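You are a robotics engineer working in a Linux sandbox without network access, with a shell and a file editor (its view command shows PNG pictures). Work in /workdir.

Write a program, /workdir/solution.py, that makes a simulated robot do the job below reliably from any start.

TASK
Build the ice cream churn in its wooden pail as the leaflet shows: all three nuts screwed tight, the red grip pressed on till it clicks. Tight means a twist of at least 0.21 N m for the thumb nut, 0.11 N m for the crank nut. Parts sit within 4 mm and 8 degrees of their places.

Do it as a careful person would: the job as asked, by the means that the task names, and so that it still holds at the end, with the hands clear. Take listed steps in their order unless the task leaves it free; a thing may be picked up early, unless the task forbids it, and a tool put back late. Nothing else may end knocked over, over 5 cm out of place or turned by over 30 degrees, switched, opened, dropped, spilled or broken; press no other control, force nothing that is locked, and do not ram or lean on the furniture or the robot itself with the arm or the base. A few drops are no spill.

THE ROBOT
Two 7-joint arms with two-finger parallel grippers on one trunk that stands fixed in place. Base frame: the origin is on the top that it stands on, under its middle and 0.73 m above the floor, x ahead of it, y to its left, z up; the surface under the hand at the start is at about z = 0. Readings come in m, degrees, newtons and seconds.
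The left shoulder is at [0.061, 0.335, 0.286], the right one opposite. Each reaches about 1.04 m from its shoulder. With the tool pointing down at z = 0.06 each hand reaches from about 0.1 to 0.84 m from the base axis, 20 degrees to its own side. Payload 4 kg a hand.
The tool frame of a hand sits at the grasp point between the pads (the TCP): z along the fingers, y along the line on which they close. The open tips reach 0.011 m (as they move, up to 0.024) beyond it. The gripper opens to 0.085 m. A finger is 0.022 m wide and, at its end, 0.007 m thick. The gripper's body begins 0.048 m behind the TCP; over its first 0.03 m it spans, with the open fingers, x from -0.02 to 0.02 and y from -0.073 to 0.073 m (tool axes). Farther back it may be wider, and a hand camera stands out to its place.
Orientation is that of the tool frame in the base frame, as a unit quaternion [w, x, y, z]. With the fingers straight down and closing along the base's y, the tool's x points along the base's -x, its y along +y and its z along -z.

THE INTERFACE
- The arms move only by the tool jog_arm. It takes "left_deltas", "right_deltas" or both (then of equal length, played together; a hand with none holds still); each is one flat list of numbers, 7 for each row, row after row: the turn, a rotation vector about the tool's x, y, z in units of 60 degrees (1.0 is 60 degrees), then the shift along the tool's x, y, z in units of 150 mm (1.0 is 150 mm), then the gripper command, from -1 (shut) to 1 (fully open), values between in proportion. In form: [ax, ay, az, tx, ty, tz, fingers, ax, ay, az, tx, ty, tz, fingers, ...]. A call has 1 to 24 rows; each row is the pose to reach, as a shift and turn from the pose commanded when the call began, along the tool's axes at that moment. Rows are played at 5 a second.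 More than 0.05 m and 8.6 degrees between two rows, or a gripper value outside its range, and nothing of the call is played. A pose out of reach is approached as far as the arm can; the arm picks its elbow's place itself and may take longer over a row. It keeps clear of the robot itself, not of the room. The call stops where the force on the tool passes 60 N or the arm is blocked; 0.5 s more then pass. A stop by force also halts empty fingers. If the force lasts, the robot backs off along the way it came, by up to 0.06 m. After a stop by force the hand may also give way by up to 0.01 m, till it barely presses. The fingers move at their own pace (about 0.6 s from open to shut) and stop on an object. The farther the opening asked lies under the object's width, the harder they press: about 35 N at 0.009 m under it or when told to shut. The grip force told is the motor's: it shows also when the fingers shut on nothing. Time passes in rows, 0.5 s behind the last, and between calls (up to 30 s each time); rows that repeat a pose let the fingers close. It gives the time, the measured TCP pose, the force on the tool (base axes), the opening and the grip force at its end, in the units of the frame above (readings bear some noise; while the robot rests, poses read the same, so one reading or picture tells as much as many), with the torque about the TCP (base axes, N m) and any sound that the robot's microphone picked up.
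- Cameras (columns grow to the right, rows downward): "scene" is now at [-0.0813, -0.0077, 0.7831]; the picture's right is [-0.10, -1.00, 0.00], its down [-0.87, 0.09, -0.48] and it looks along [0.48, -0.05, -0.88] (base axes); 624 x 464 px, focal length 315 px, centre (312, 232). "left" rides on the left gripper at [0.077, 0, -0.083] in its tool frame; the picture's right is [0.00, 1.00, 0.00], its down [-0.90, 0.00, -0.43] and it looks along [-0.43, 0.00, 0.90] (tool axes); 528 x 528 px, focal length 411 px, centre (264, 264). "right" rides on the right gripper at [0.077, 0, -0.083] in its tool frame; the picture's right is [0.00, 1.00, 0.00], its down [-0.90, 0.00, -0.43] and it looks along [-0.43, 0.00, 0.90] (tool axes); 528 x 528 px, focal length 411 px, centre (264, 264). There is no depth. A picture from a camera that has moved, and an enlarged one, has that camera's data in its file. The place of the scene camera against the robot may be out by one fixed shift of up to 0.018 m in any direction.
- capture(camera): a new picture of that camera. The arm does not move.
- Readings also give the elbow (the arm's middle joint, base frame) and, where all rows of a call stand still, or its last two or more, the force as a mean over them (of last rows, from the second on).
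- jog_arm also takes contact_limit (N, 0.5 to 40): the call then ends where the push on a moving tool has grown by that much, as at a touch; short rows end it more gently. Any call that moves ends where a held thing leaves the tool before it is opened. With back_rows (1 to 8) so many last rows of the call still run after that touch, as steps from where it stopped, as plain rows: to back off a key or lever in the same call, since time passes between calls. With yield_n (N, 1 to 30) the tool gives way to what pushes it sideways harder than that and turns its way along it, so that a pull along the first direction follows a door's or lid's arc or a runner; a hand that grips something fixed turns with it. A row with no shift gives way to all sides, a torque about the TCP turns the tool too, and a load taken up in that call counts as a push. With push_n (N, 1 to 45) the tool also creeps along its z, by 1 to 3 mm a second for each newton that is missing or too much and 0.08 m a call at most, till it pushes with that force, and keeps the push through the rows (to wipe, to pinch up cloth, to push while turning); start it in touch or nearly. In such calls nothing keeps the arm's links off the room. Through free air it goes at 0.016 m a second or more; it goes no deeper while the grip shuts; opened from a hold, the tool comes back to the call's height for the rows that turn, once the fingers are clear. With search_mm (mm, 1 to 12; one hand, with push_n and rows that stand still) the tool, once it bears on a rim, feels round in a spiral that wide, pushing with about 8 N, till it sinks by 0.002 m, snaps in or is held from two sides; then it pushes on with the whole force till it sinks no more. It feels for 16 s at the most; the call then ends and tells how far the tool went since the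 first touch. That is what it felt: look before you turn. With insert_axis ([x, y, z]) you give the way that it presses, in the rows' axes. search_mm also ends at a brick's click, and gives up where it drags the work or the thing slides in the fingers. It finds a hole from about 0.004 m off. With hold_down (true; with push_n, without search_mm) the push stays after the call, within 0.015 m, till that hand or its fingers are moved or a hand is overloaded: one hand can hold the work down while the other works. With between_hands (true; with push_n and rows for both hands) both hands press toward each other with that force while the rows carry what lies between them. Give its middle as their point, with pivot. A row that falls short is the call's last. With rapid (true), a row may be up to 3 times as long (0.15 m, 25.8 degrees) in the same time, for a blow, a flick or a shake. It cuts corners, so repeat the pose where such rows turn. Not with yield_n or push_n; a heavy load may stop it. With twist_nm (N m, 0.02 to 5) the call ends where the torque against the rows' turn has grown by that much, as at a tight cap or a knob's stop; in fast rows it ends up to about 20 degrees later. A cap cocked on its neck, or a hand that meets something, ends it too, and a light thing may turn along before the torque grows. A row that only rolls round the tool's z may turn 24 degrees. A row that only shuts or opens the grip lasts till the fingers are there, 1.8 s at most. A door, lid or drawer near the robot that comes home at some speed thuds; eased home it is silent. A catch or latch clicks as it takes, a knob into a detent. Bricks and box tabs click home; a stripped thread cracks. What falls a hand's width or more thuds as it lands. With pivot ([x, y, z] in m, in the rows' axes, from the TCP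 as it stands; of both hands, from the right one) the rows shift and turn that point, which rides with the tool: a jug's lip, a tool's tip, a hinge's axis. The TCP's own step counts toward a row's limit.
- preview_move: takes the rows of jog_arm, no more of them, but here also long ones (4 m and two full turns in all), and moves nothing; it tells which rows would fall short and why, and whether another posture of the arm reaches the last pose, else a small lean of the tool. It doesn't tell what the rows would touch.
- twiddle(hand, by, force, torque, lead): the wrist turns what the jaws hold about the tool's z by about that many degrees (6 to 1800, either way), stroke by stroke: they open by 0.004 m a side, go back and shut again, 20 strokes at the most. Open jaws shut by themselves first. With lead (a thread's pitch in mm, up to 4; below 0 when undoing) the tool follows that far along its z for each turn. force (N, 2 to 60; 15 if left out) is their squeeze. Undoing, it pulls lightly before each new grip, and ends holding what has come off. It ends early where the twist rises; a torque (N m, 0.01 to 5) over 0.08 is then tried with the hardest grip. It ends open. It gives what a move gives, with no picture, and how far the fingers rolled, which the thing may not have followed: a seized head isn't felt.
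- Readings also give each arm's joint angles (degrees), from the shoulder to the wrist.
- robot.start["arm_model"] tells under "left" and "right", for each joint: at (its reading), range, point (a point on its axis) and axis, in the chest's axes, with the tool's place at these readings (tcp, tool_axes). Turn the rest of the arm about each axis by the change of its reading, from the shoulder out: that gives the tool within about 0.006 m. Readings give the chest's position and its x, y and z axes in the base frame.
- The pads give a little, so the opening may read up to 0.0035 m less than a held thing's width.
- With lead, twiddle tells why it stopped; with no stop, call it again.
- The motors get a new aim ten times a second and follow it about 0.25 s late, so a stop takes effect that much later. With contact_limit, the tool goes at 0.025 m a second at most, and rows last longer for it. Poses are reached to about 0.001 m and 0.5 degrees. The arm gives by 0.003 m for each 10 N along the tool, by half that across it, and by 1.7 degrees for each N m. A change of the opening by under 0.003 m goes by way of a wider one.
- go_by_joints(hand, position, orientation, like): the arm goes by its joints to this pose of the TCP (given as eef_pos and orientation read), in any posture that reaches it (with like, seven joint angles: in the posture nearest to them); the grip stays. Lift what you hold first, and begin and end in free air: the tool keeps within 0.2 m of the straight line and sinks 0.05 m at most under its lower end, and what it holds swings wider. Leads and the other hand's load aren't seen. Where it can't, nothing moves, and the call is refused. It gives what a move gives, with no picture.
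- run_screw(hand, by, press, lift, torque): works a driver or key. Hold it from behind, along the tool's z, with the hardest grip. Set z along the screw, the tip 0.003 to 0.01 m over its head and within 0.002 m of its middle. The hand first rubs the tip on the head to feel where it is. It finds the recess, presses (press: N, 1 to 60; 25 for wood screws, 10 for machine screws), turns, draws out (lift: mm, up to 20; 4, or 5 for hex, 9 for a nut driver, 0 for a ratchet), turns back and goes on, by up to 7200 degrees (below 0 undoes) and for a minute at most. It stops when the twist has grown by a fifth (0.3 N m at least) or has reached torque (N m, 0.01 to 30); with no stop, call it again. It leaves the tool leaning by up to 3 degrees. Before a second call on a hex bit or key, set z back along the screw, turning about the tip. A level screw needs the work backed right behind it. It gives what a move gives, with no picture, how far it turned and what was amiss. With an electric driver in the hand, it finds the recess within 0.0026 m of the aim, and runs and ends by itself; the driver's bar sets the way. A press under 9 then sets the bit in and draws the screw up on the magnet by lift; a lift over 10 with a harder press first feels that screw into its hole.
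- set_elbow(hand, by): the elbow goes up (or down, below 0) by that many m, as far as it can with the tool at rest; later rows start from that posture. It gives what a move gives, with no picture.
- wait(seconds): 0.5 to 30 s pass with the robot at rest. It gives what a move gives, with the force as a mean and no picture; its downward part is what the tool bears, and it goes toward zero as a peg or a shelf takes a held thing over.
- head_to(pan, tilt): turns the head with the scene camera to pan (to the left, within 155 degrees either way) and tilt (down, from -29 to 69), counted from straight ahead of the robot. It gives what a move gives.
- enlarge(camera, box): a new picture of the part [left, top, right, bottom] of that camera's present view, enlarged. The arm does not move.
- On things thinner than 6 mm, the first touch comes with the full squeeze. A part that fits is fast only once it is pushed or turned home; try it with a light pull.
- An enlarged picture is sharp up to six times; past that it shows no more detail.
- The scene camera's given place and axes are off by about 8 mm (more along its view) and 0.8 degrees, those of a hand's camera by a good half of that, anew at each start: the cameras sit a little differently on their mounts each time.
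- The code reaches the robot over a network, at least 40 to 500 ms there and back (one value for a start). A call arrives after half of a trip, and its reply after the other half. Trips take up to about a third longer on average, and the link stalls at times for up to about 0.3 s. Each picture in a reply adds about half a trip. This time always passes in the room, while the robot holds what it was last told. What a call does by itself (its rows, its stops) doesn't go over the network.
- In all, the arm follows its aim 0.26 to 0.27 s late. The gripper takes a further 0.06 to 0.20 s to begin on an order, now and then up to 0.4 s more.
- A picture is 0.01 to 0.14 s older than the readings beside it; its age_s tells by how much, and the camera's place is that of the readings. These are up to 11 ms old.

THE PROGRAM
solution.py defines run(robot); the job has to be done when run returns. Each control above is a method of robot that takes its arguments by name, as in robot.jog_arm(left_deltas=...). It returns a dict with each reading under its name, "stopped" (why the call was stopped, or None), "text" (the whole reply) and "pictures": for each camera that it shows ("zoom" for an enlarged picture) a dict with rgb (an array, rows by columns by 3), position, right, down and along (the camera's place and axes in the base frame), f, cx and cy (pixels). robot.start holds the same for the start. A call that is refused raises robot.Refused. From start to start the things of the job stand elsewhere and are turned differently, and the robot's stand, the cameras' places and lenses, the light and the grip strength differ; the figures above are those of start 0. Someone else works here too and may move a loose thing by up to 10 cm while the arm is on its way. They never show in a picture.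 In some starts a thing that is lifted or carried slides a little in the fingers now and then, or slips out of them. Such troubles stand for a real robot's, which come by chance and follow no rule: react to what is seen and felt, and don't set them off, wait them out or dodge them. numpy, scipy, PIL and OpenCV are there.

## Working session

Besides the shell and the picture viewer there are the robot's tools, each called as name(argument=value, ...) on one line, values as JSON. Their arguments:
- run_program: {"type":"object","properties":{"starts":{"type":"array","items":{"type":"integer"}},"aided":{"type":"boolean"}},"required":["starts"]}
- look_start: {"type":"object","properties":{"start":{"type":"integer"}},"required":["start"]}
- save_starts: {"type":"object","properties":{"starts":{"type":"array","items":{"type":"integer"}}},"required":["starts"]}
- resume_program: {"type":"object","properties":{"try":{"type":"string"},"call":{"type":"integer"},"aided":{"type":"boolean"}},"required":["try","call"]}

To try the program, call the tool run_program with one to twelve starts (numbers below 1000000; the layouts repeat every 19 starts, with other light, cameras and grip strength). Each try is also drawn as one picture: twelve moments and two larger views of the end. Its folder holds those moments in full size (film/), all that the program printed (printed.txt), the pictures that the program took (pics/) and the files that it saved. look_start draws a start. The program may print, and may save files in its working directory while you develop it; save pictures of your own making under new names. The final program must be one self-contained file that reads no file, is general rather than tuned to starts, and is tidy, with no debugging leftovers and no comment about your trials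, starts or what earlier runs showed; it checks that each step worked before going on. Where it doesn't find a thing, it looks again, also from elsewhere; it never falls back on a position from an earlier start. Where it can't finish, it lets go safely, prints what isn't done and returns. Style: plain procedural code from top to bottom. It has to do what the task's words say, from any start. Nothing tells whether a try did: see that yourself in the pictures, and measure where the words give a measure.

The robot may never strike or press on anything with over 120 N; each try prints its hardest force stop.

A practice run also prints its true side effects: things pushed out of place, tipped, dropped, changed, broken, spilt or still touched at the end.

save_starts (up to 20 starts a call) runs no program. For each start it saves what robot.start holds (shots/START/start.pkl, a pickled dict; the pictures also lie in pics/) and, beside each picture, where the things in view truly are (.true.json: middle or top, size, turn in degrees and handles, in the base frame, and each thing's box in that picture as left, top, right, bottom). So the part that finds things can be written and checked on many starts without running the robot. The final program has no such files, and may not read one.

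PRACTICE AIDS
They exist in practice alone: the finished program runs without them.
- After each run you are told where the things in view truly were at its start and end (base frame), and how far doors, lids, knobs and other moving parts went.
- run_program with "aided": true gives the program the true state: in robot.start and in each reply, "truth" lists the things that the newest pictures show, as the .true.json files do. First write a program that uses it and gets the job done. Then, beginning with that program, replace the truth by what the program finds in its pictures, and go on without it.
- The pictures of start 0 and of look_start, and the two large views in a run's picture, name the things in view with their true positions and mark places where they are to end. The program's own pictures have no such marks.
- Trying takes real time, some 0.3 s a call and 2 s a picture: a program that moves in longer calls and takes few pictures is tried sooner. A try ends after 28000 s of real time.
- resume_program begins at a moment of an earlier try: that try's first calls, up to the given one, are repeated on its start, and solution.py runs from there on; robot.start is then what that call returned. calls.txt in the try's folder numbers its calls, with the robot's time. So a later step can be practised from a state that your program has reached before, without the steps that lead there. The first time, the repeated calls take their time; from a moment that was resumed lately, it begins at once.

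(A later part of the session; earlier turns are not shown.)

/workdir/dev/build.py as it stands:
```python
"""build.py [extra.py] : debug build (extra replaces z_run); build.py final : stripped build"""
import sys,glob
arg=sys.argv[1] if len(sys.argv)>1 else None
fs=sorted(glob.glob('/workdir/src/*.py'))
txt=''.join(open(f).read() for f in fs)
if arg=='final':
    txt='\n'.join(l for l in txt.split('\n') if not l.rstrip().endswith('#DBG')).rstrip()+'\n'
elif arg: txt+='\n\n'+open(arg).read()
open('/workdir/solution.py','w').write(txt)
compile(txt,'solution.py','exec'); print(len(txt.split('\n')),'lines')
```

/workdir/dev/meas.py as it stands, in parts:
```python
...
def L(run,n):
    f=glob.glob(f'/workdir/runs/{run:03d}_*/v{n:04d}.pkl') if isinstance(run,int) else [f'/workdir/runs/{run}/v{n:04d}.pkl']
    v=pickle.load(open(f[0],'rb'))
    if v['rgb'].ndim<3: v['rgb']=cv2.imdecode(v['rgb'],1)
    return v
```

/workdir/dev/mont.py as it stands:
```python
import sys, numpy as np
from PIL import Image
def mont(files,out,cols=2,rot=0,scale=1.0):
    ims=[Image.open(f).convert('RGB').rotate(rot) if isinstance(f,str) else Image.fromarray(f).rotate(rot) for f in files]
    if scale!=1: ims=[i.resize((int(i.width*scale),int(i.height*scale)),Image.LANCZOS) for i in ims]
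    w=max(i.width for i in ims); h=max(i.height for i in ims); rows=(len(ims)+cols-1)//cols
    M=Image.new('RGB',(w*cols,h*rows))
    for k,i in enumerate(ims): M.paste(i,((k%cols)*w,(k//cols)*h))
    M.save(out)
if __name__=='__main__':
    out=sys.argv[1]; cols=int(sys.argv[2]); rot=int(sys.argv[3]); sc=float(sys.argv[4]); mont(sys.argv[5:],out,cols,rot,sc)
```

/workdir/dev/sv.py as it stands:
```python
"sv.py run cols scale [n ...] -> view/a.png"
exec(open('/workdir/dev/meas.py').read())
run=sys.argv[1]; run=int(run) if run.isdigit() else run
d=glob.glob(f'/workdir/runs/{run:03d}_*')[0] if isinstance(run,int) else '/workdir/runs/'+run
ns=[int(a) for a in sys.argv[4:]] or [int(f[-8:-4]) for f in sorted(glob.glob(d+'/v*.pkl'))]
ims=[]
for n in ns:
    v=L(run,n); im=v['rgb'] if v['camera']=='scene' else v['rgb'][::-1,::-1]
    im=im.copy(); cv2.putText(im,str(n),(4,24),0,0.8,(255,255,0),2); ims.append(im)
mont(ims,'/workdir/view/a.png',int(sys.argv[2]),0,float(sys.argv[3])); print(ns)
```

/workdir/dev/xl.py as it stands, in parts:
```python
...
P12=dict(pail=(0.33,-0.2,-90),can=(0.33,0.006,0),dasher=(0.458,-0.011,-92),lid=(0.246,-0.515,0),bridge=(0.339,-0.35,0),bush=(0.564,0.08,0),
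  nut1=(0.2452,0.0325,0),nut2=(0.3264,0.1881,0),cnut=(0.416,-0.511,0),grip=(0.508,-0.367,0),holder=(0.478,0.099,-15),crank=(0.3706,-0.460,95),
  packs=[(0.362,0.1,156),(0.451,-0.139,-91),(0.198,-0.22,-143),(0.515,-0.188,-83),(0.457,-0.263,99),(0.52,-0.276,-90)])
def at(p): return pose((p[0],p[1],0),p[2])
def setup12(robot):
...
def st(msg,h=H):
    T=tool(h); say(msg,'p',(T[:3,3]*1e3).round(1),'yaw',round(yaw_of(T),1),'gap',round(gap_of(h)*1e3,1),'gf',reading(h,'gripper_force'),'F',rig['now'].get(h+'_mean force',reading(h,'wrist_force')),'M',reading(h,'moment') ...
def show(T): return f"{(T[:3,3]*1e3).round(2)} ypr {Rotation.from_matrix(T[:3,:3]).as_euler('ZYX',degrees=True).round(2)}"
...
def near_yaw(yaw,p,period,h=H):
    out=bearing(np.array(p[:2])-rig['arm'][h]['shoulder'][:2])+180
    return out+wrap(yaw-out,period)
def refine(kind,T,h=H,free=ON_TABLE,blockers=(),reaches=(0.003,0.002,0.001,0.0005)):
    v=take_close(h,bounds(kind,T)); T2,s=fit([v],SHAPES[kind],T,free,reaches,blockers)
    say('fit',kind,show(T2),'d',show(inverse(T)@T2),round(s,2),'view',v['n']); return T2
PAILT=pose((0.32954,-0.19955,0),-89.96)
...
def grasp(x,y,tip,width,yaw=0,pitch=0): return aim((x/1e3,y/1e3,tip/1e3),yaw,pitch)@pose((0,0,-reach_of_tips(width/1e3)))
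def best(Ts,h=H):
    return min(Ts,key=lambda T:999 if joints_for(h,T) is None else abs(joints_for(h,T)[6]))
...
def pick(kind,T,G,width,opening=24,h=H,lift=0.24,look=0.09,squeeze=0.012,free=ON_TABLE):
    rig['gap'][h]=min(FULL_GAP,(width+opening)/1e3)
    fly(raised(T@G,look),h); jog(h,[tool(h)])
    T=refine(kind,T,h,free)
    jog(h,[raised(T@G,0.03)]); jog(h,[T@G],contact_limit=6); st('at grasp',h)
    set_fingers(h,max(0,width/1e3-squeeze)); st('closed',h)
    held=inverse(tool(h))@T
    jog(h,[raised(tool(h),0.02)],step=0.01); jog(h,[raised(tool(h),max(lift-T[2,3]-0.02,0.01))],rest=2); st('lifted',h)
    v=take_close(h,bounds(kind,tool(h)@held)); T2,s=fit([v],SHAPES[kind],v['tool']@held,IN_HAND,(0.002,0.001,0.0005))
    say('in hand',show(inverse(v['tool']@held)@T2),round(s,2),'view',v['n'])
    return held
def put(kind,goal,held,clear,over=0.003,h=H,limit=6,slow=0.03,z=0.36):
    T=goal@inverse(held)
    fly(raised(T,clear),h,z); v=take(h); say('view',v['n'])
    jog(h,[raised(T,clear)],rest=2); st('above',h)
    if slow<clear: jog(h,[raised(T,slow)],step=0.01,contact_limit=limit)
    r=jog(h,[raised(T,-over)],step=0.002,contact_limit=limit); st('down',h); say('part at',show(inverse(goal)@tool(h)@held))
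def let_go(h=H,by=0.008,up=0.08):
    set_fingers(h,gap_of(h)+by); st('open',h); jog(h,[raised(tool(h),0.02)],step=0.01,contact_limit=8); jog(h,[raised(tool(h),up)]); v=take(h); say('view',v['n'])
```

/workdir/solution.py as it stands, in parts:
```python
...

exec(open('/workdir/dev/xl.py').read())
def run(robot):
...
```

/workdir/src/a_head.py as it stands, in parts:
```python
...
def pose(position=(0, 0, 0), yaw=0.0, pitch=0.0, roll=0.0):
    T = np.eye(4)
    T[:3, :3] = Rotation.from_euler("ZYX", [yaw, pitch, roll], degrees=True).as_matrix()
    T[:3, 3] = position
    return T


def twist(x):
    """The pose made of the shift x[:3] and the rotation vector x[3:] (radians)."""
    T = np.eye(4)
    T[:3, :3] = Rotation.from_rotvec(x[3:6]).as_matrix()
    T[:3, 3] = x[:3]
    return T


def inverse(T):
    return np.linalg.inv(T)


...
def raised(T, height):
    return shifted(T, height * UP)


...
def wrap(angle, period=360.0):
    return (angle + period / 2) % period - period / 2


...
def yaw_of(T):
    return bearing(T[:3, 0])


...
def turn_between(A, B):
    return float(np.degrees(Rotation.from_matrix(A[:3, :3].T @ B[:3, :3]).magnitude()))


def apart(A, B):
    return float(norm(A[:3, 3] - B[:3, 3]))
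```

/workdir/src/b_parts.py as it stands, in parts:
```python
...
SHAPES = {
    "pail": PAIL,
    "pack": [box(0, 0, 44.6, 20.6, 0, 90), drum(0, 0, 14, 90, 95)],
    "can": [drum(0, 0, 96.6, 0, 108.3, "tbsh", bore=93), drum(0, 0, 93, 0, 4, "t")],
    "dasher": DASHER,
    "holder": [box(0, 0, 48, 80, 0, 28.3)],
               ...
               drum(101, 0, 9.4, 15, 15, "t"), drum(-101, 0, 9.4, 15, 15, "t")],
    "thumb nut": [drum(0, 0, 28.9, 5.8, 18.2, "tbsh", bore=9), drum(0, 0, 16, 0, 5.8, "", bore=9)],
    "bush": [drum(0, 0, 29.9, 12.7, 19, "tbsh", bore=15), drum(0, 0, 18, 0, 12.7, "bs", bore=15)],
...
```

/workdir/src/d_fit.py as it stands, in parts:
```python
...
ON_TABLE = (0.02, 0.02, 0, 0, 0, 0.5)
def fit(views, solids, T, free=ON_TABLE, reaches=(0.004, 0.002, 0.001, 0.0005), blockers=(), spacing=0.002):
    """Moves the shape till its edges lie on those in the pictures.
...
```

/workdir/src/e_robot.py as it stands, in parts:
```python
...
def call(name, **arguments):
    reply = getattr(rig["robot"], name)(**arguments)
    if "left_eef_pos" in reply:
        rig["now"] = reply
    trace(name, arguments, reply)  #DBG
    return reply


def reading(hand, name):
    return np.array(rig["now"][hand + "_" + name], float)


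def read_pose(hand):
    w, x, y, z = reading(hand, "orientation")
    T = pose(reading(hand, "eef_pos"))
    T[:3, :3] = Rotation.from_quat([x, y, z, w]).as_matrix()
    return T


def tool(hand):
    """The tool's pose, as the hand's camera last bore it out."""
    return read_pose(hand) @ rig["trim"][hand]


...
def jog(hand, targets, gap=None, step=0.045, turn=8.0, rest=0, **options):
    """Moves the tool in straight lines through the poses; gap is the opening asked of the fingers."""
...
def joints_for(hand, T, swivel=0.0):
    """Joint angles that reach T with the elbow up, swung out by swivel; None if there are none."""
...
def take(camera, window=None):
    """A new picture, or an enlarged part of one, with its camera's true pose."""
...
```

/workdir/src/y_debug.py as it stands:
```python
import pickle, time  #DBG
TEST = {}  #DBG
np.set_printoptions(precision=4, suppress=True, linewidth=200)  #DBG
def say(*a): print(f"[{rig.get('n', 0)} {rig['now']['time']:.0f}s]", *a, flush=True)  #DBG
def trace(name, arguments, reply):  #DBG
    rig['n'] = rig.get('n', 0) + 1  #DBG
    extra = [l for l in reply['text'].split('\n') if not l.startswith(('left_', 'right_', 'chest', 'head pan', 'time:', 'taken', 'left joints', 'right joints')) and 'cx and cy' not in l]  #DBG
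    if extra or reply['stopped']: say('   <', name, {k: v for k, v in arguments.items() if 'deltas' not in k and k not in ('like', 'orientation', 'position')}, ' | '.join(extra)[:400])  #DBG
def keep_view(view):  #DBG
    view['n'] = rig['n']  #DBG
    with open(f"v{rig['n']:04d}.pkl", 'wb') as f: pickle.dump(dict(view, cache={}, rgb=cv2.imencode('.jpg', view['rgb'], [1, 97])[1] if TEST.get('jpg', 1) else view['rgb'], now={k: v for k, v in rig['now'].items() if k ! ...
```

View /workdir/view/a.png

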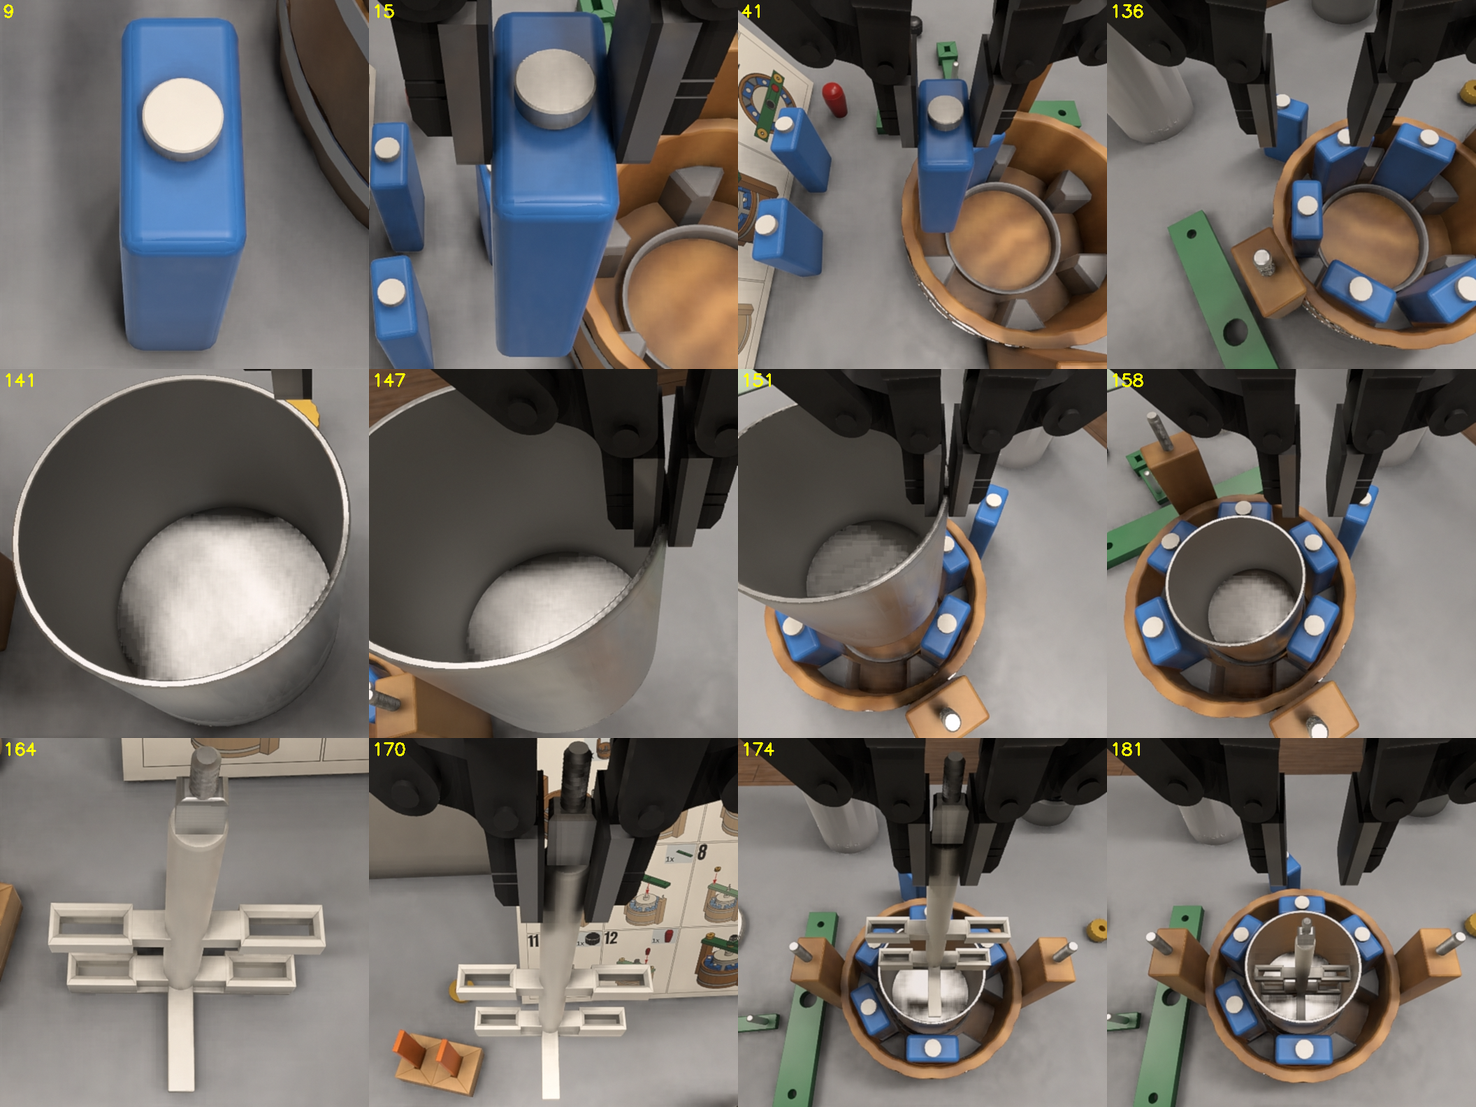

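```bash
cd /workdir && python3 - <<'E'
s=open('dev/xl.py').read()
s=s.replace("def refine(kind,T,h=H,free=ON_TABLE,blockers=(),reaches=(0.003,0.002,0.001,0.0005)):","def refine(kind,T,h=H,free=ON_TABLE,blockers=(),reaches=(0.003,0.002,0.001,0.0005)):\n    if kind in ('can','lid','thumb nut','bush','crank nut','grip'): free=free[:5]+(0,)")
s=s.replace("""    jog(h,[raised(T,clear)],rest=2); st('above',h)
""","""    settle(h,raised(T,clear)); st('above',h)
""")
s=s.replace("jog(h,[raised(T@G,0.03)]); jog","settle(h,raised(T@G,0.025)); jog")
s+='''
def settle(h,T):
    for k in range(4):
        jog(h,[T]); e=inverse(T)@tool(h); say('  settle',show(e))
        if apart(T,tool(h))<0.0003 and turn_between(T,tool(h))<0.2: break
def goal_of(goals,held): return min(goals,key=lambda g:999 if joints_for(H,g@inverse(held)) is None else abs(joints_for(H,g@inverse(held))[6]))
'''
open('dev/xl.py','w').write(s)
E
cat > dev/x2.py <<'E'
exec(open('/workdir/dev/xl.py').read())
def run(robot):
    setup12(robot); TEST['jpg']=0; take(H)
    D=refine('dasher',PAILT@pose((0,0,0.016)),blockers=[(SHAPES['can'],PAILT@pose((0,0,0.012)))],free=(0.002,0.002,0,0.01,0.01,0.05))
    for side,y in ((1,0.02),(-1,-0.02)):
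        T=at(P12['holder'])@pose((0,y,0.008))
        G=grasp(-2.5,0,78,4.5,yaw=180)
        T=T@pose(yaw=180)
        held=pick('slat',T,G,4.5,opening=14,lift=0.22,look=0.08,free=(0.002,0.002,0,0.02,0.02,0.05))
        goal=D@pose(yaw=0 if side>0 else 180)@pose((0.0317,0,0.003))
        put('slat',goal,held,0.085,over=0.004,z=0.36); let_go(by=0.005,up=0.11)
    say('SLATS DONE')
    T=at(P12['lid']); G=grasp(0,0,18,30,yaw=near_yaw(0,T[:3,3],1))
    held=pick('lid',T,G,30,lift=0.24)
    goal=goal_of([PAILT@pose((0,0,0.112),yaw=a) for a in range(0,360,10) if abs(wrap(yaw_of(pose(yaw=a)@G),180))<6],held)
    put('lid',goal,held,0.10,over=0.003,slow=0.02,z=0.38); let_go()
    say('LID DONE')
    T=at(P12['bridge']); G=best([T@grasp(0,0,2.5,38,yaw=a) for a in (0,180)]); G=inverse(T)@G
    held=pick('bridge',T,G,38,lift=0.25,opening=16)
    goal=goal_of([PAILT@pose((0,0,0.150),yaw=a) for a in (0,180)],held)
    put('bridge',goal,held,0.033,over=0.003,slow=0.033,z=0.30); let_go()
    say('BRIDGE DONE')
    T=at(P12['nut1']); G=grasp(0,0,5,29,yaw=near_yaw(0,T[:3,3],1))
    held=pick('thumb nut',T,G,29,lift=0.25)
    goal=goal_of([PAILT@pose((0.101,0,0.165),yaw=a) for a in range(0,360,10)],held)
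    put('thumb nut',goal,held,0.018,over=0.0,slow=0.018,z=0.30,limit=4)
    take(H)
    say('NUT ON')
E
python3 dev/build.py dev/x2.py
```

```text
782 lines
```

resume_program(try="011_start12", call=180)

```text
start 12: the program ran to its end; ended at 506 s after 142 calls; force stops 5, the hardest at 74 N; side effects: churn nut is still touched; picture: runs/012_start12/film.png
truly, at the start (base frame, m): churn pail middle [0.33, -0.2, 0.089], turned -90.0 degrees; freezer pack middle [0.362, 0.1, 0.048], turned 156.0 degrees; freezer pack middle [0.451, -0.139, 0.048], turned -91.0 degrees; freezer pack middle [0.198, -0.22, 0.048], turned -143.0 degrees; freezer pack middle [0.515, -0.188, 0.048], turned -83.0 degrees; freezer pack middle [0.457, -0.263, 0.048], turned 99.0 degrees; freezer pack middle [0.52, -0.276, 0.048], turned -90.0 degrees; scraper slat middle [0.483, 0.118, 0.054], turned -15.0 degrees; scraper slat middle [0.473, 0.08, 0.054], turned -15.0 degrees; churn can middle [0.33, 0.006, 0.054], turned 94.0 degrees; churn dasher middle [0.458, -0.011, 0.093], turned -92.0 degrees; can lid middle [0.246, -0.515, 0.014], turned -95.0 degrees; churn bridge middle [0.339, -0.35, 0.008], turned 0.0 degrees; bearing bush middle [0.564, 0.08, 0.01], turned 38.0 degrees; churn crank middle [0.368, -0.43, 0.023], turned 95.0 degrees; thumb nut middle [0.245, 0.032, 0.009], turned 97.0 degrees
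truly, at the end (base frame, m): churn pail middle [0.33, -0.196, 0.089], turned -89.0 degrees; freezer pack middle [0.296, -0.142, 0.06], turned -149.0 degrees; freezer pack middle [0.363, -0.253, 0.06], turned -149.0 degrees; freezer pack middle [0.198, -0.22, 0.048], turned -143.0 degrees; freezer pack middle [0.265, -0.197, 0.06], turned -89.0 degrees; freezer pack middle [0.396, -0.195, 0.06], turned 91.0 degrees; freezer pack middle [0.298, -0.253, 0.06], turned 151.0 degrees; scraper slat middle [0.33, -0.227, 0.066], turned 90.0 degrees; scraper slat middle [0.33, -0.164, 0.066], turned -89.0 degrees; churn can middle [0.329, -0.196, 0.066], turned 170.0 degrees; churn dasher middle [0.33, -0.195, 0.109], turned 90.0 degrees; can lid middle [0.331, -0.196, 0.126], turned 36.0 degrees; churn bridge middle [0.339, -0.35, 0.008], turned 0.0 degrees; bearing bush middle [0.564, 0.08, 0.01], turned 38.0 degrees; churn crank middle [0.368, -0.43, 0.023], turned 95.0 degrees; thumb nut middle [0.331, -0.301, 0.187], turned 37.0 degrees
4 484s]   settle [0.14 0.3  1.43] ypr [-0.06  0.02 -0.11]
[125 485s]    < jog_arm {} stops so far: 5, the hardest at 74 N
[125 485s]   settle [ 0.99 -0.02 -1.07] ypr [-0.06  0.11 -0.17]
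[126 486s]    < jog_arm {} stops so far: 5, the hardest at 74 N
[126 486s]   settle [-0.66  0.26  0.63] ypr [-0.06  0.    0.31]
[127 487s]    < jog_arm {} stops so far: 5, the hardest at 74 N
[127 487s]   settle [ 0.15  0.3  -0.67] ypr [0.26 0.14 0.09]
[128 489s]    < jog_arm {'contact_limit': 6} stops so far: 5, the hardest at 74 N
[128 489s] at grasp p [244.5  32.   27.5] yaw 62.7 gap 52.8 gf 0.0 F [-0.5 -0.6  0. ] M [0.02 0.   0.01]
[129 490s]    < jog_arm {} stops so far: 5, the hardest at 74 N
[129 490s] closed p [244.7  32.2  27.9] yaw 63.0 gap 30.0 gf 30.8 F [-0.12, 0.11, 0.03] M [-0.02 -0.02 -0.01]
[130 491s]    < jog_arm {} stops so far: 5, the hardest at 74 N
[131 494s]    < jog_arm {} stops so far: 5, the hardest at 74 N
[131 494s] lifted p [243.1  33.5 278.1] yaw 63.0 gap 30.0 gf 30.9 F [-0.4, -0.11, 0.4] M [-0.03 -0.01  0.  ]
[132 494s] in hand [0.17 0.29 0.09] ypr [ 0.   -0.31 -0.  ] 0.94 view 132
[133 495s]    < jog_arm {} stops so far: 5, the hardest at 74 N
[134 498s]    < jog_arm {} stops so far: 5, the hardest at 74 N
[134 498s] leg right [ 51.  15. -16.  91.   4.  75.  -4.] [  6.  -4.  -0. 112.   0.  72.  -3.] [ 17.  -4.  10. 112.   1.  73.  -5.]
[135 499s]    < jog_arm {} stops so far: 5, the hardest at 74 N
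[136 499s] view 136
[137 501s]    < jog_arm {} stops so far: 5, the hardest at 74 N
[137 501s]   settle [-0.36 -0.73 -0.53] ypr [-0.1  -0.15 -0.1 ]
[138 502s]    < jog_arm {} stops so far: 5, the hardest at 74 N
[138 502s]   settle [ 0.7  -0.07 -0.33] ypr [-0.1  -0.15 -0.1 ]
[139 503s]    < jog_arm {} stops so far: 5, the hardest at 74 N
[139 503s]   settle [-0.72  0.35 -0.12] ypr [-0.1  -0.04 -0.11]
[140 504s]    < jog_arm {} stops so far: 5, the hardest at 74 N
[140 504s]   settle [-0.08 -0.32  0.16] ypr [-0.1   0.09  0.46]
[140 504s] above p [ 329.5 -300.3  210.8] yaw 3.1 gap 30.0 gf 30.9 F [-0.3 -0.3 -1.8] M [0.   0.02 0.01]
[141 506s]    < jog_arm {'contact_limit': 4} stops so far: 5, the hardest at 74 N | stopped in row 5 (right hand): the force on the tool changed by as much as was asked; the commanded pose now lies on the row's line, as far along as the tool got
[141 506s] down p [ 330.1 -300.2  206. ] yaw 3.1 gap 30.0 gf 31.1 F [-0.2  0.8  0.3] M [0.02 0.03 0.  ]
[141 506s] part at [-0.29  0.78 13.04] ypr [0.1  0.37 0.29]
[142 506s] NUT ON
```

```bash
cd /workdir && sed -i "s/'left joints', 'right joints'))/'left joints', 'right joints', 'stops so far'))/" src/y_debug.py; grep -v ' leg \|{} stops so far: ., the hardest at .. N$' runs/012_start12/printed.txt | awk '!/settle/ || NR<22' | head -90 | cut -c1-230; python3 dev/sv.py 12 4 0.7
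```

```text
[2 289s] fit dasher [ 328.88 -198.29   16.  ] ypr [-89.63  -0.04  -0.05] d [-1.26 -0.66  0.  ] ypr [ 0.33 -0.04 -0.05] 0.92 view 2
[7 299s] fit slat [482.6  118.82   8.  ] ypr [166.62  -0.04  -0.32] d [ 0.68 -0.34  0.  ] ypr [ 1.62 -0.04 -0.32] 0.82 view 7
[8 300s]   settle [ 0.   -0.37 -0.31] ypr [-0.14 -0.08  0.02]
[9 301s]   settle [0.38 0.36 0.1 ] ypr [-0.14 -0.08  0.02]
[10 302s]   settle [-0.9   0.15  0.3 ] ypr [-0.14 -0.08  0.02]
[11 303s]   settle [ 0.1  -0.81  0.29] ypr [ 0.31  0.39 -0.04]
[12 305s] at grasp p [485.1 117.7 110.3] yaw 166.8 gap 18.6 gf 0.0 F [ 0.2  0.4 -0.7] M [-0.01  0.01  0.  ]
[13 307s] closed p [485.2 117.8 110.5] yaw 166.8 gap 5.0 gf 28.4 F [-0.43, 0.03, -0.06] M [ 0.02  0.   -0.02]
[15 310s] lifted p [484.4 118.4 323.2] yaw 166.8 gap 4.9 gf 28.5 F [-0.03, -0.29, 0.91] M [-0.02  0.01 -0.01]
[16 310s] in hand [ 0.4  -0.12  0.97] ypr [ 0.09 -0.06  0.18] 0.75 view 16
[22 324s] view 22
[23 326s]   settle [-0.13 -1.07  0.29] ypr [ 0.02  0.08 -0.44]
[24 327s]   settle [-0.34  0.12  0.29] ypr [ 0.1  -0.32  0.13]
[25 328s]   settle [-0.54  0.22  0.4 ] ypr [ 0.1   0.17 -0.04]
[26 329s]   settle [ 0.07 -0.87 -0.6 ] ypr [ 0.1   0.17 -0.04]
[26 329s] above p [ 329.8 -227.3  207.1] yaw -89.6 gap 4.9 gf 28.0 F [ 0.6 -1.   0.5] M [0.   0.02 0.03]
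[28 336s]    < jog_arm {'contact_limit': 6} stopped in row 17 (right hand): the force on the tool changed by as much as was asked; the commanded pose now lies on the row's line, as far along as the tool got
[28 336s] down p [ 329.5 -227.6  122.2] yaw -89.5 gap 4.9 gf 28.4 F [-0.1 -0.9  1.3] M [-0.03  0.02  0.  ]
[28 336s] part at [0.66 0.5  0.71] ypr [-0.02 -0.17 -0.04]
[29 338s] open p [ 329.6 -227.6  122.2] yaw -89.5 gap 10.1 gf 0.1 F [-0.07, 0.08, 0.16] M [-0.03 -0.02 -0.04]
[32 341s] view 32
[39 356s] fit slat [472.82  80.74   8.  ] ypr [166.06   0.02   0.1 ] d [ 0.28 -1.03  0.  ] ypr [1.06 0.02 0.1 ] 0.72 view 39
[44 362s] at grasp p [474.8  80.7 109.5] yaw 165.7 gap 19.0 gf 0.1 F [-0.6  0.5  0.2] M [ 0.01 -0.04 -0.02]
[45 364s] closed p [474.7  80.6 109.5] yaw 165.7 gap 5.0 gf 28.2 F [-0.03, -0.26, 0.08] M [ 0.04 -0.01  0.01]
[47 367s] lifted p [473.9  82.2 322.1] yaw 165.7 gap 5.0 gf 28.6 F [-0.15, -0.37, 1.13] M [ 0.02 -0.02  0.01]
[48 367s] in hand [ 0.19 -0.5   1.39] ypr [-0.36  0.21 -0.25] 0.85 view 48
[52 373s] view 52
[56 378s] above p [ 328.7 -168.3  205.4] yaw 89.8 gap 5.0 gf 28.6 F [-0.5  0.   0.2] M [ 0.    0.04 -0.02]
[58 385s]    < jog_arm {'contact_limit': 6} stopped in row 17 (right hand): the force on the tool changed by as much as was asked; the commanded pose now lies on the row's line, as far along as the tool got
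[58 385s] down p [ 329.5 -168.   121.3] yaw 90.0 gap 5.0 gf 28.7 F [-0.2 -0.3  1. ] M [ 0.01 -0.01  0.01]
[58 385s] part at [0.3  0.09 0.89] ypr [0.   0.05 0.38]
[59 386s] open p [ 329.5 -168.   121.3] yaw 90.0 gap 10.1 gf 0.0 F [0.0, -0.22, -0.06] M [0.01 0.02 0.01]
[62 389s] view 62
[62 389s] SLATS DONE
[70 404s] fit lid [ 245.04 -513.66    0.  ] ypr [0. 0. 0.] d [-0.96  1.34  0.  ] ypr [0. 0. 0.] 0.93 view 70
[75 410s] at grasp p [ 244.1 -513.9   41.4] yaw -45.0 gap 53.7 gf 0.1 F [ 0.3 -0.2 -0.6] M [-0.01 -0.02 -0.04]
[76 411s] closed p [ 244.1 -513.8   41.6] yaw -45.0 gap 29.4 gf 31.3 F [0.01, 0.13, 0.17] M [-0.04 -0.05  0.03]
[78 415s] lifted p [ 244.9 -514.6  282.3] yaw -45.0 gap 29.4 gf 30.7 F [-0.63, 0.06, 0.99] M [-0.03  0.02  0.  ]
[79 415s] in hand [-0.32 -0.23  0.36] ypr [-0.    0.06  0.17] 0.94 view 79
[84 425s] view 84
[88 429s] above p [ 330.8 -200.8  253.9] yaw 84.9 gap 29.4 gf 31.1 F [ 0.2  0.3 -0.8] M [0.02 0.03 0.01]
[90 437s]    < jog_arm {'contact_limit': 6} stopped in row 12 (right hand): the force on the tool changed by as much as was asked; the commanded pose now lies on the row's line, as far along as the tool got
[90 437s] down p [ 330.3 -199.7  153.4] yaw 85.0 gap 29.4 gf 30.4 F [-0.5  0.   0.4] M [-0.02  0.06  0.02]
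[90 437s] part at [ 0.39 -0.25 -0.23] ypr [ 0.05 -0.08  0.1 ]
[91 438s] open p [ 330.3 -199.7  153.3] yaw 85.0 gap 37.5 gf 0.1 F [0.16, 0.02, 0.19] M [0.02 0.01 0.02]
[94 441s] view 94
[94 441s] LID DONE
[97 447s]    < jog_arm {} stops so far: 1, the hardest at 60 N | stopped in row 5 (right hand): the force on the tool passed its limit at 60 N (the readings are from after the stop); the commanded pose is now the measured one
[99 449s] fit bridge [ 337.68 -348.8     0.  ] ypr [0. 0. 0.] d [-1.32  1.2   0.  ] ypr [0. 0. 0.] 1.0 view 99
[100 450s]    < jog_arm {} stops so far: 2, the hardest at 70 N | stopped in row 2 (right hand): the force on the tool passed its limit at 70 N (the readings are from after the stop); the commanded pose is now the measured one
[101 452s]    < jog_arm {} stops so far: 3, the hardest at 70 N | stopped in row 2 (right hand): the force on the tool passed its limit at 60 N (the readings are from after the stop); the commanded pose is now the measured one
[102 453s]    < jog_arm {} stops so far: 4, the hardest at 71 N | stopped in row 2 (right hand): the force on the tool passed its limit at 71 N (the readings are from after the stop); the commanded pose is now the measured one
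[103 454s]    < jog_arm {} stops so far: 5, the hardest at 74 N | stopped in row 2 (right hand): the force on the tool passed its limit at 74 N (the readings are from after the stop); the commanded pose is now the measured one
[104 455s]    < jog_arm {'contact_limit': 6} stops so far: 5, the hardest at 74 N | stopped in row 1 (right hand): the force on the tool changed by as much as was asked; the commanded pose now lies on the row's line, as far along 
[104 455s] at grasp p [ 347.2 -349.2  149.3] yaw 1.3 gap 53.9 gf 1.1 F [-0.1 -0.8  4.7] M [0.23 0.02 0.08]
[105 456s] closed p [ 346.3 -347.7  148.5] yaw 1.3 gap 25.6 gf 0.1 F [-0.31, 0.06, 2.38] M [-0.02  0.01 -0.02]
[107 460s] lifted p [ 344.6 -348.1  398.4] yaw 1.3 gap 25.6 gf 0.2 F [-0.38, 0.4, 1.46] M [-0.03  0.02 -0.03]
[108 460s] in hand [ 0.5  1.5 -0.3] ypr [ 0.21  0.06 -0.13] 0.36 view 108
[110 464s] view 110
[114 468s] above p [ 328.2 -191.2  331.5] yaw 90.8 gap 25.6 gf 0.0 F [ 1.  -0.2  0.8] M [0.01 0.   0.  ]
[115 473s]    < jog_arm {'contact_limit': 6} stops so far: 5, the hardest at 74 N
[115 473s] down p [ 328.3 -191.3  295.2] yaw 91.3 gap 25.6 gf 0.0 F [ 1.   0.6 -0.4] M [-0.02  0.04  0.03]
[115 473s] part at [ 0.02  0.85 -3.37] ypr [ 0.03 -0.13  0.26]
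[116 474s] open p [ 328.6 -191.1  295.6] yaw 91.4 gap 33.6 gf 0.2 F [-0.06, 0.18, -0.36] M [-0.04  0.02  0.01]
[117 476s]    < jog_arm {'contact_limit': 8} stops so far: 5, the hardest at 74 N
[119 477s] view 119
[119 477s] BRIDGE DONE
[123 482s] fit thumb nut [244.63  32.21   0.  ] ypr [0. 0. 0.] d [-0.57 -0.29  0.  ] ypr [0. 0. 0.] 0.82 view 123
[128 489s]    < jog_arm {'contact_limit': 6} stops so far: 5, the hardest at 74 N
[128 489s] at grasp p [244.5  32.   27.5] yaw 62.7 gap 52.8 gf 0.0 F [-0.5 -0.6  0. ] M [0.02 0.   0.01]
[129 490s] closed p [244.7  32.2  27.9] yaw 63.0 gap 30.0 gf 30.8 F [-0.12, 0.11, 0.03] M [-0.02 -0.02 -0.01]
[131 494s] lifted p [243.1  33.5 278.1] yaw 63.0 gap 30.0 gf 30.9 F [-0.4, -0.11, 0.4] M [-0.03 -0.01  0.  ]
[132 494s] in hand [0.17 0.29 0.09] ypr [ 0.   -0.31 -0.  ] 0.94 view 132
[136 499s] view 136
[140 504s] above p [ 329.5 -300.3  210.8] yaw 3.1 gap 30.0 gf 30.9 F [-0.3 -0.3 -1.8] M [0.   0.02 0.01]
[141 506s]    < jog_arm {'contact_limit': 4} stops so far: 5, the hardest at 74 N | stopped in row 5 (right hand): the force on the tool changed by as much as was asked; the commanded pose now lies on the row's line, as far along 
[141 506s] down p [ 330.1 -300.2  206. ] yaw 3.1 gap 30.0 gf 31.1 F [-0.2  0.8  0.3] M [0.02 0.03 0.  ]
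[141 506s] part at [-0.29  0.78 13.04] ypr [0.1  0.37 0.29]
[142 506s] NUT ON
[1, 2, 7, 16, 22, 32, 39, 48, 52, 62, 70, 79, 84, 94, 99, 108, 110, 119, 123, 132, 136, 142]
```

View /workdir/view/a.png

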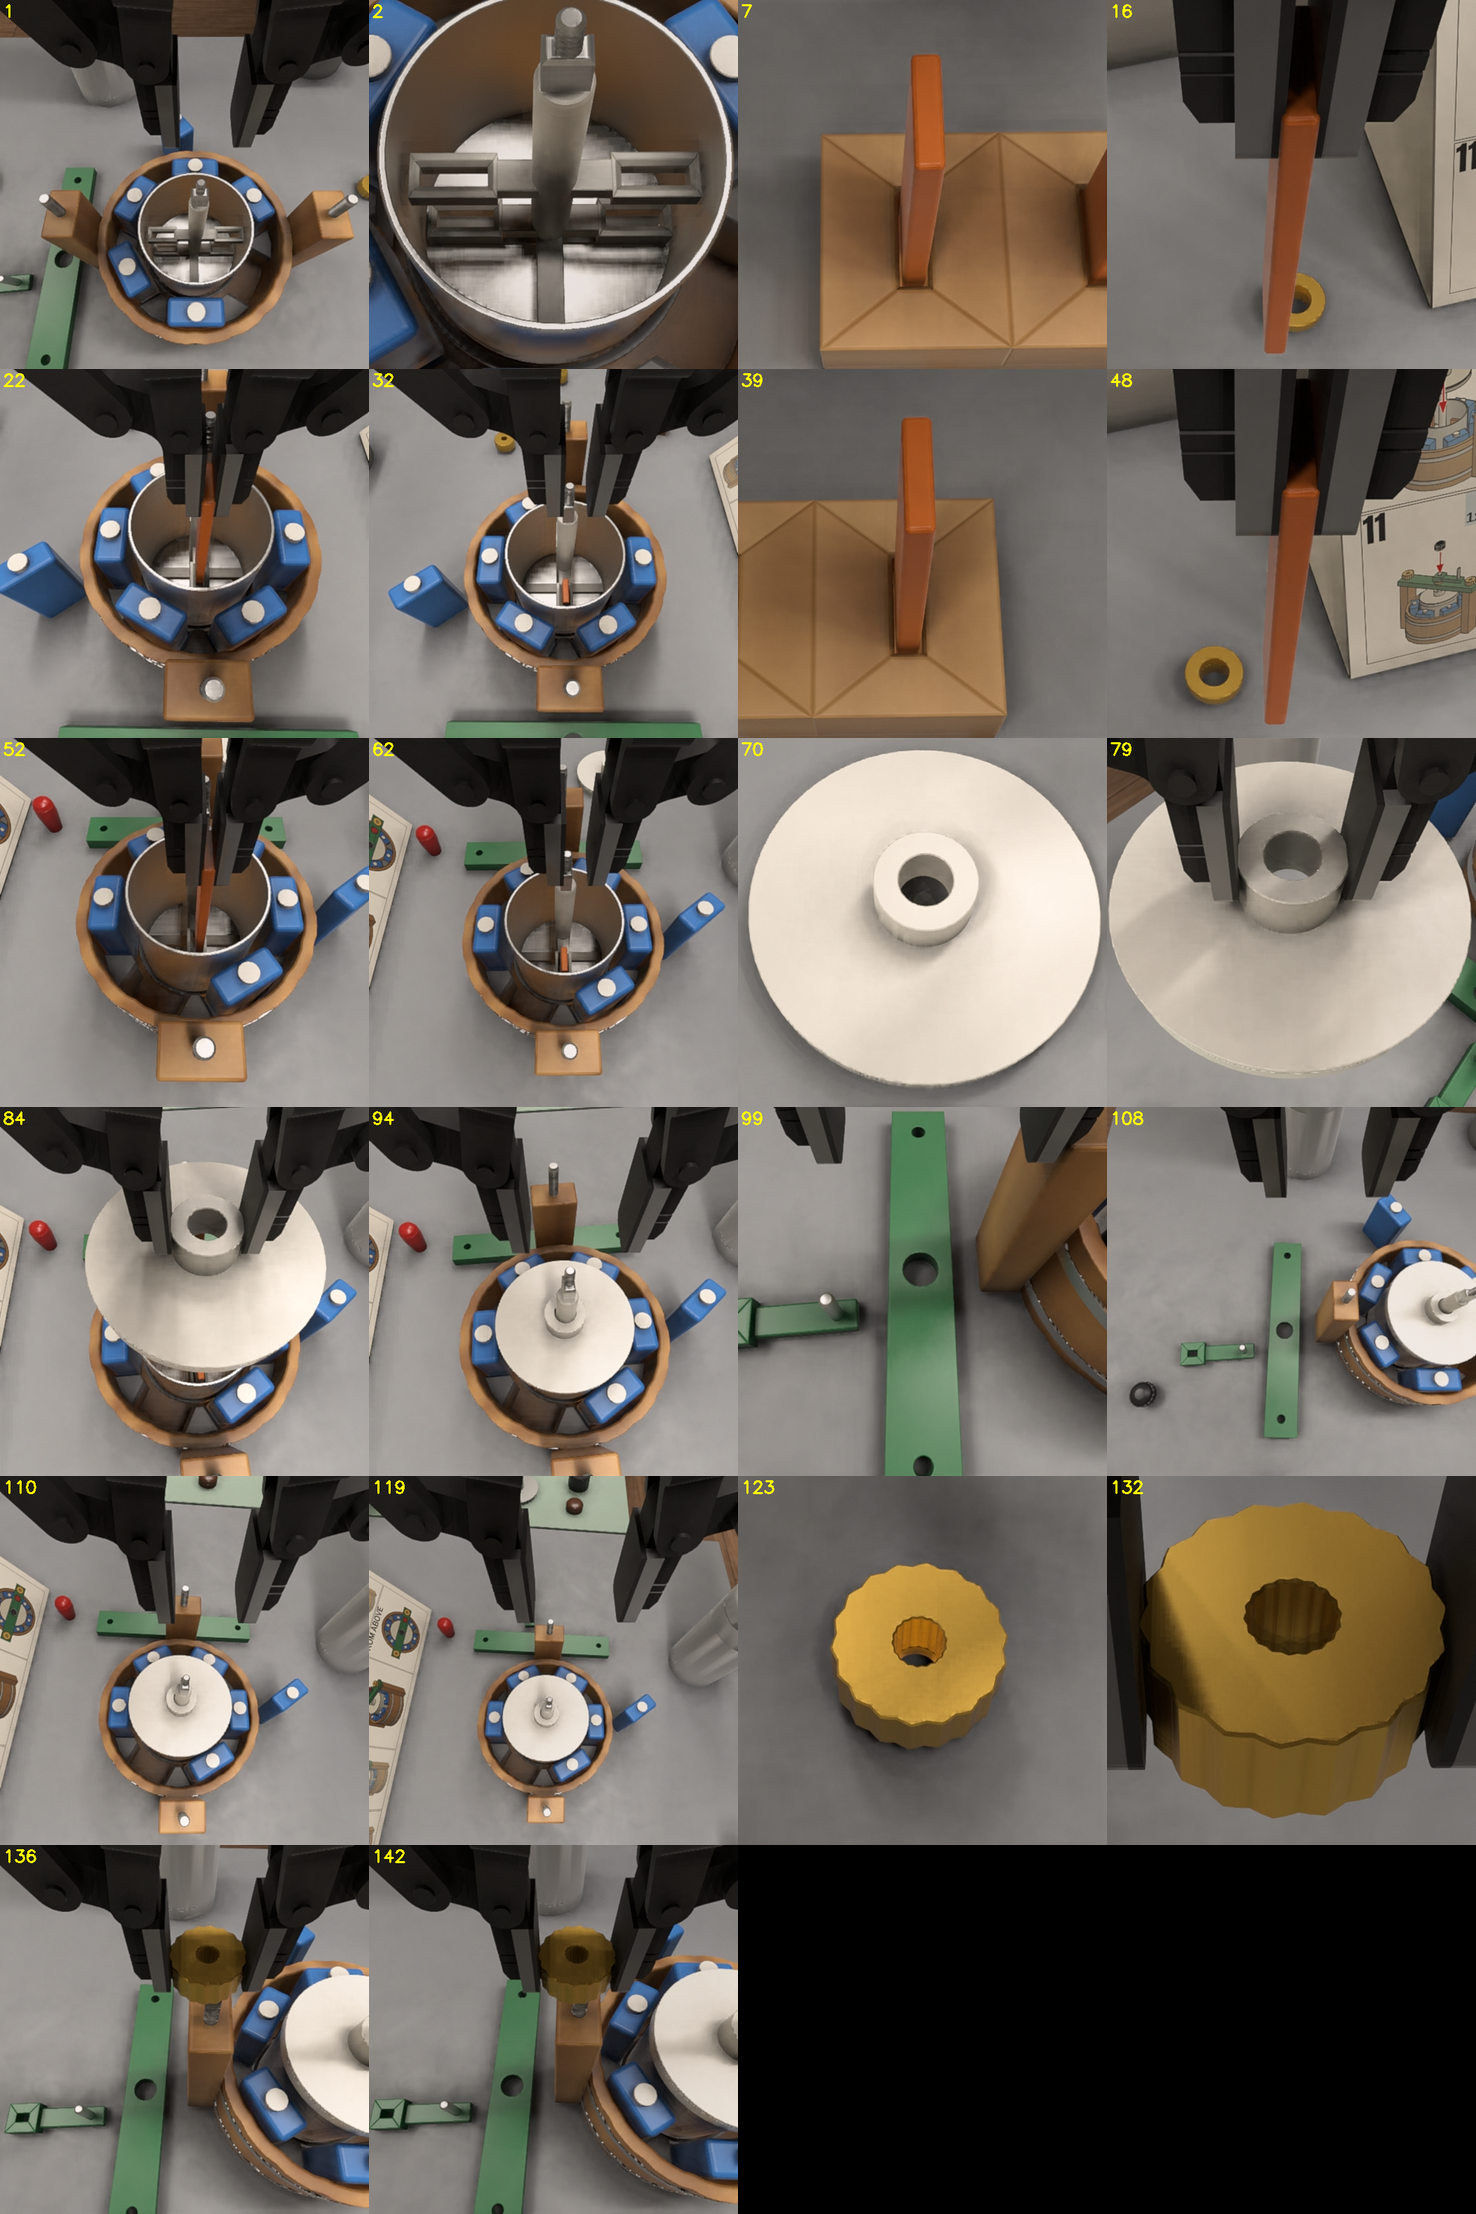

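```bash
cd /workdir && cat > dev/x3.py <<'E'
exec(open('/workdir/dev/xl.py').read())
def run(robot):
    setup12(robot); TEST['jpg']=0
    rng=np.random.default_rng(0); log=[]
    jog(H,[raised(tool(H),0.03)])
    cmd=np.eye(4)
    for k,size in enumerate([0,0,0.3,0.3,0.3,0.3,1,1,1,1,3,3,3,10,10,10,0,0,20,20,20,0.5,0.5]):
        d=rng.normal(size=3)*size/1e3; d[2]=-abs(d[2])*0.3; r=np.zeros(3)
        if k>=21: r=np.array([0,0,0.3])
        rows=[*(r/60),*(d/0.15),0.0]
        call('jog_arm',right_deltas=rows); cmd=cmd@twist(np.r_[d,np.radians(r)])
        R=read_pose(H); v=take(H)
        log.append((cmd.copy(),R,v['tool'],v['n'],reading(H,'joint angles')))
    pickle.dump(log,open('log.pkl','wb'))
E
python3 dev/build.py dev/x3.py; sed -n '92,96p' runs/012_start12/calls.txt; tail -2 runs/012_start12/calls.txt; head -2 runs/012_start12/calls.txt
```

```text
768 lines
92 145.3 s capture
93 146.6 s jog_arm
94 149.4 s jog_arm
95 150.7 s jog_arm
96 151.7 s jog_arm
321 505.5 s jog_arm
322 505.8 s capture
1 0.9 s jog_arm
2 2.3 s jog_arm
```

resume_program(try="012_start12", call=273)

```text
start 12: the program ran to its end; ended at 474 s after 47 calls; force stops 0; side effects: none; picture: runs/013_start12/film.png
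truly, at the start (base frame, m): churn pail middle [0.33, -0.2, 0.089], turned -90.0 degrees; freezer pack middle [0.362, 0.1, 0.048], turned 156.0 degrees; freezer pack middle [0.451, -0.139, 0.048], turned -91.0 degrees; freezer pack middle [0.198, -0.22, 0.048], turned -143.0 degrees; freezer pack middle [0.515, -0.188, 0.048], turned -83.0 degrees; freezer pack middle [0.457, -0.263, 0.048], turned 99.0 degrees; freezer pack middle [0.52, -0.276, 0.048], turned -90.0 degrees; scraper slat middle [0.483, 0.118, 0.054], turned -15.0 degrees; scraper slat middle [0.473, 0.08, 0.054], turned -15.0 degrees; churn can middle [0.33, 0.006, 0.054], turned 94.0 degrees; churn dasher middle [0.458, -0.011, 0.093], turned -92.0 degrees; can lid middle [0.246, -0.515, 0.014], turned -95.0 degrees; churn bridge middle [0.339, -0.35, 0.008], turned 0.0 degrees; bearing bush middle [0.564, 0.08, 0.01], turned 38.0 degrees; churn crank middle [0.368, -0.43, 0.023], turned 95.0 degrees; thumb nut middle [0.245, 0.032, 0.009], turned 97.0 degrees
truly, at the end (base frame, m): churn pail middle [0.33, -0.2, 0.089], turned -90.0 degrees; freezer pack middle [0.297, -0.145, 0.06], turned -150.0 degrees; freezer pack middle [0.362, -0.257, 0.06], turned -149.0 degrees; freezer pack middle [0.198, -0.22, 0.048], turned -143.0 degrees; freezer pack middle [0.265, -0.199, 0.06], turned -90.0 degrees; freezer pack middle [0.396, -0.2, 0.06], turned 90.0 degrees; freezer pack middle [0.297, -0.256, 0.06], turned 150.0 degrees; churn can middle [0.329, -0.2, 0.066], turned 169.0 degrees; churn dasher middle [0.33, -0.199, 0.109], turned 90.0 degrees; can lid middle [0.33, -0.199, 0.126], turned 35.0 degrees; churn bridge middle [0.339, -0.35, 0.008], turned 0.0 degrees; bearing bush middle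 [0.564, 0.08, 0.01], turned 38.0 degrees; churn crank middle [0.368, -0.43, 0.023], turned 95.0 degrees; thumb nut middle [0.245, 0.032, 0.009], turned 97.0 degrees; thumb nut middle [0.327, 0.187, 0.009], turned 62.0 degrees; crank nut middle [0.417, -0.511, 0.012], turned -90.0 degrees
```

```bash
cd /workdir && cat > /tmp/a.py <<'E'
exec(open('/workdir/dev/meas.py').read())
log=pickle.load(open('runs/013_start12/log.pkl','rb'))
C0=log[0][2]
def e(T): return np.r_[T[:3,3]*1e3,Rotation.from_matrix(T[:3,:3]).as_rotvec(degrees=True)].round(2)
P=pose((0.32954,-0.19955,0),-89.96)
np.set_printoptions(formatter={'float':lambda x:f'{x:5.2f}'})
for cmd,R,C,n,q in log:
    v=L(13,n); T,s=fit([v],SHAPES['lid'],P@pose((0,0,0.112)),(0.01,0.01,0,0,0,0),(0.002,0.001,0.0005))
    print('cam-cmd',e(inverse(C0@cmd)@C),' read-cam',e(inverse(C)@R),'lid',(T[:2,3]*1e3).round(2))
E
python3 /tmp/a.py
```

```text
cam-cmd [ 0.00  0.00  0.00 -0.00 -0.00  0.00]  read-cam [-0.17  0.20 -0.09 -0.08  0.01 -0.02] lid [330.05 -198.63]
cam-cmd [-0.00 -0.00 -0.00 -0.00 -0.00  0.00]  read-cam [-0.17  0.20 -0.09 -0.08  0.01 -0.02] lid [330.03 -198.63]
cam-cmd [ 0.58  0.60  0.25  0.01 -0.01  0.02]  read-cam [-0.35  0.46 -0.19 -0.09  0.01 -0.03] lid [329.79 -198.46]
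cam-cmd [ 0.97  0.81  0.17 -0.00  0.00  0.02]  read-cam [-0.36  0.44 -0.19 -0.08  0.01 -0.04] lid [329.83 -198.43]
cam-cmd [ 0.68  0.78  0.20 -0.01  0.02  0.01]  read-cam [-0.49  0.32 -0.22 -0.07 -0.01 -0.03] lid [329.95 -198.39]
cam-cmd [ 0.99  0.93  0.22 -0.00  0.01  0.00]  read-cam [-0.48  0.33 -0.21 -0.08 -0.00 -0.02] lid [329.94 -198.34]
cam-cmd [ 0.22  0.79  0.23  0.01 -0.01  0.01]  read-cam [-0.25  0.34  0.22 -0.10  0.02 -0.02] lid [329.80 -198.55]
cam-cmd [ 1.19  0.59  0.14  0.00 -0.01 -0.01]  read-cam [-0.36  0.31  0.01 -0.08  0.01 -0.01] lid [329.86 -198.52]
cam-cmd [ 0.19  0.48  0.47  0.01 -0.00 -0.00]  read-cam [-0.25  0.43  0.01 -0.10  0.01 -0.02] lid [329.83 -198.55]
cam-cmd [ 0.17  0.55  0.63 -0.01 -0.01 -0.00]  read-cam [-0.54  0.42  0.02 -0.08  0.02 -0.01] lid [329.72 -198.53]
cam-cmd [ 0.88  0.56  0.90 -0.01  0.02  0.01]  read-cam [-0.21 -0.00 -0.41 -0.07 -0.01 -0.03] lid [330.08 -198.47]
cam-cmd [ 0.40 -0.29  0.29  0.00 -0.01 -0.00]  read-cam [-0.43  0.53  0.02 -0.09  0.02 -0.01] lid [329.79 -198.45]
cam-cmd [ 0.52  0.74  0.90  0.00 -0.01  0.00]  read-cam [-0.44  0.53 -0.68 -0.17  0.10  0.14] lid [329.80 -198.57]
cam-cmd [ 0.56  0.59  0.18 -0.03 -0.01 -0.01]  read-cam [-0.24  0.35 -0.17 -0.14 -0.05 -0.00] lid [329.87 -198.59]
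cam-cmd [ 0.47  0.21  0.87  0.02 -0.02 -0.00]  read-cam [-0.45  0.25 -0.27 -0.02 -0.06 -0.01] lid [329.73 -198.52]
cam-cmd [ 0.80 -0.40  1.02  0.02 -0.00 -0.01]  read-cam [-0.15  0.42 -0.39  0.06  0.01 -0.01] lid [329.87 -198.51]
cam-cmd [ 0.80 -0.48  0.93 -0.00  0.00 -0.00]  read-cam [-0.18  0.19 -0.50 -0.00 -0.08 -0.01] lid [329.85 -198.52]
cam-cmd [ 0.80 -0.48  0.93 -0.00  0.00  0.00]  read-cam [-0.18  0.20 -0.40 -0.00 -0.08 -0.02] lid [329.85 -198.50]
cam-cmd [ 0.91 -0.19  0.59 -0.02  0.03  0.01]  read-cam [-0.60  0.41 -0.24 -0.06  0.14 -0.02] lid [329.85 -198.48]
cam-cmd [ 1.44  0.32 -0.53  0.05 -0.03  0.12]  read-cam [-0.29 -0.25  0.15 -0.13  0.04  0.02] lid [329.87 -198.36]
cam-cmd [ 1.28 -0.23 -0.10  0.03 -0.00  0.13]  read-cam [-0.12 -0.19  0.42 -0.11  0.01  0.02] lid [329.82 -198.67]
cam-cmd [ 1.61 -0.03  0.41  0.09 -0.02  0.30]  read-cam [-0.20  0.55 -0.17 -0.10 -0.06  0.03] lid [329.86 -198.56]
cam-cmd [ 1.76  0.56  0.33  0.07 -0.00 -0.00]  read-cam [-0.16  0.11 -0.19 -0.08 -0.07  0.03] lid [329.91 -198.44]
```

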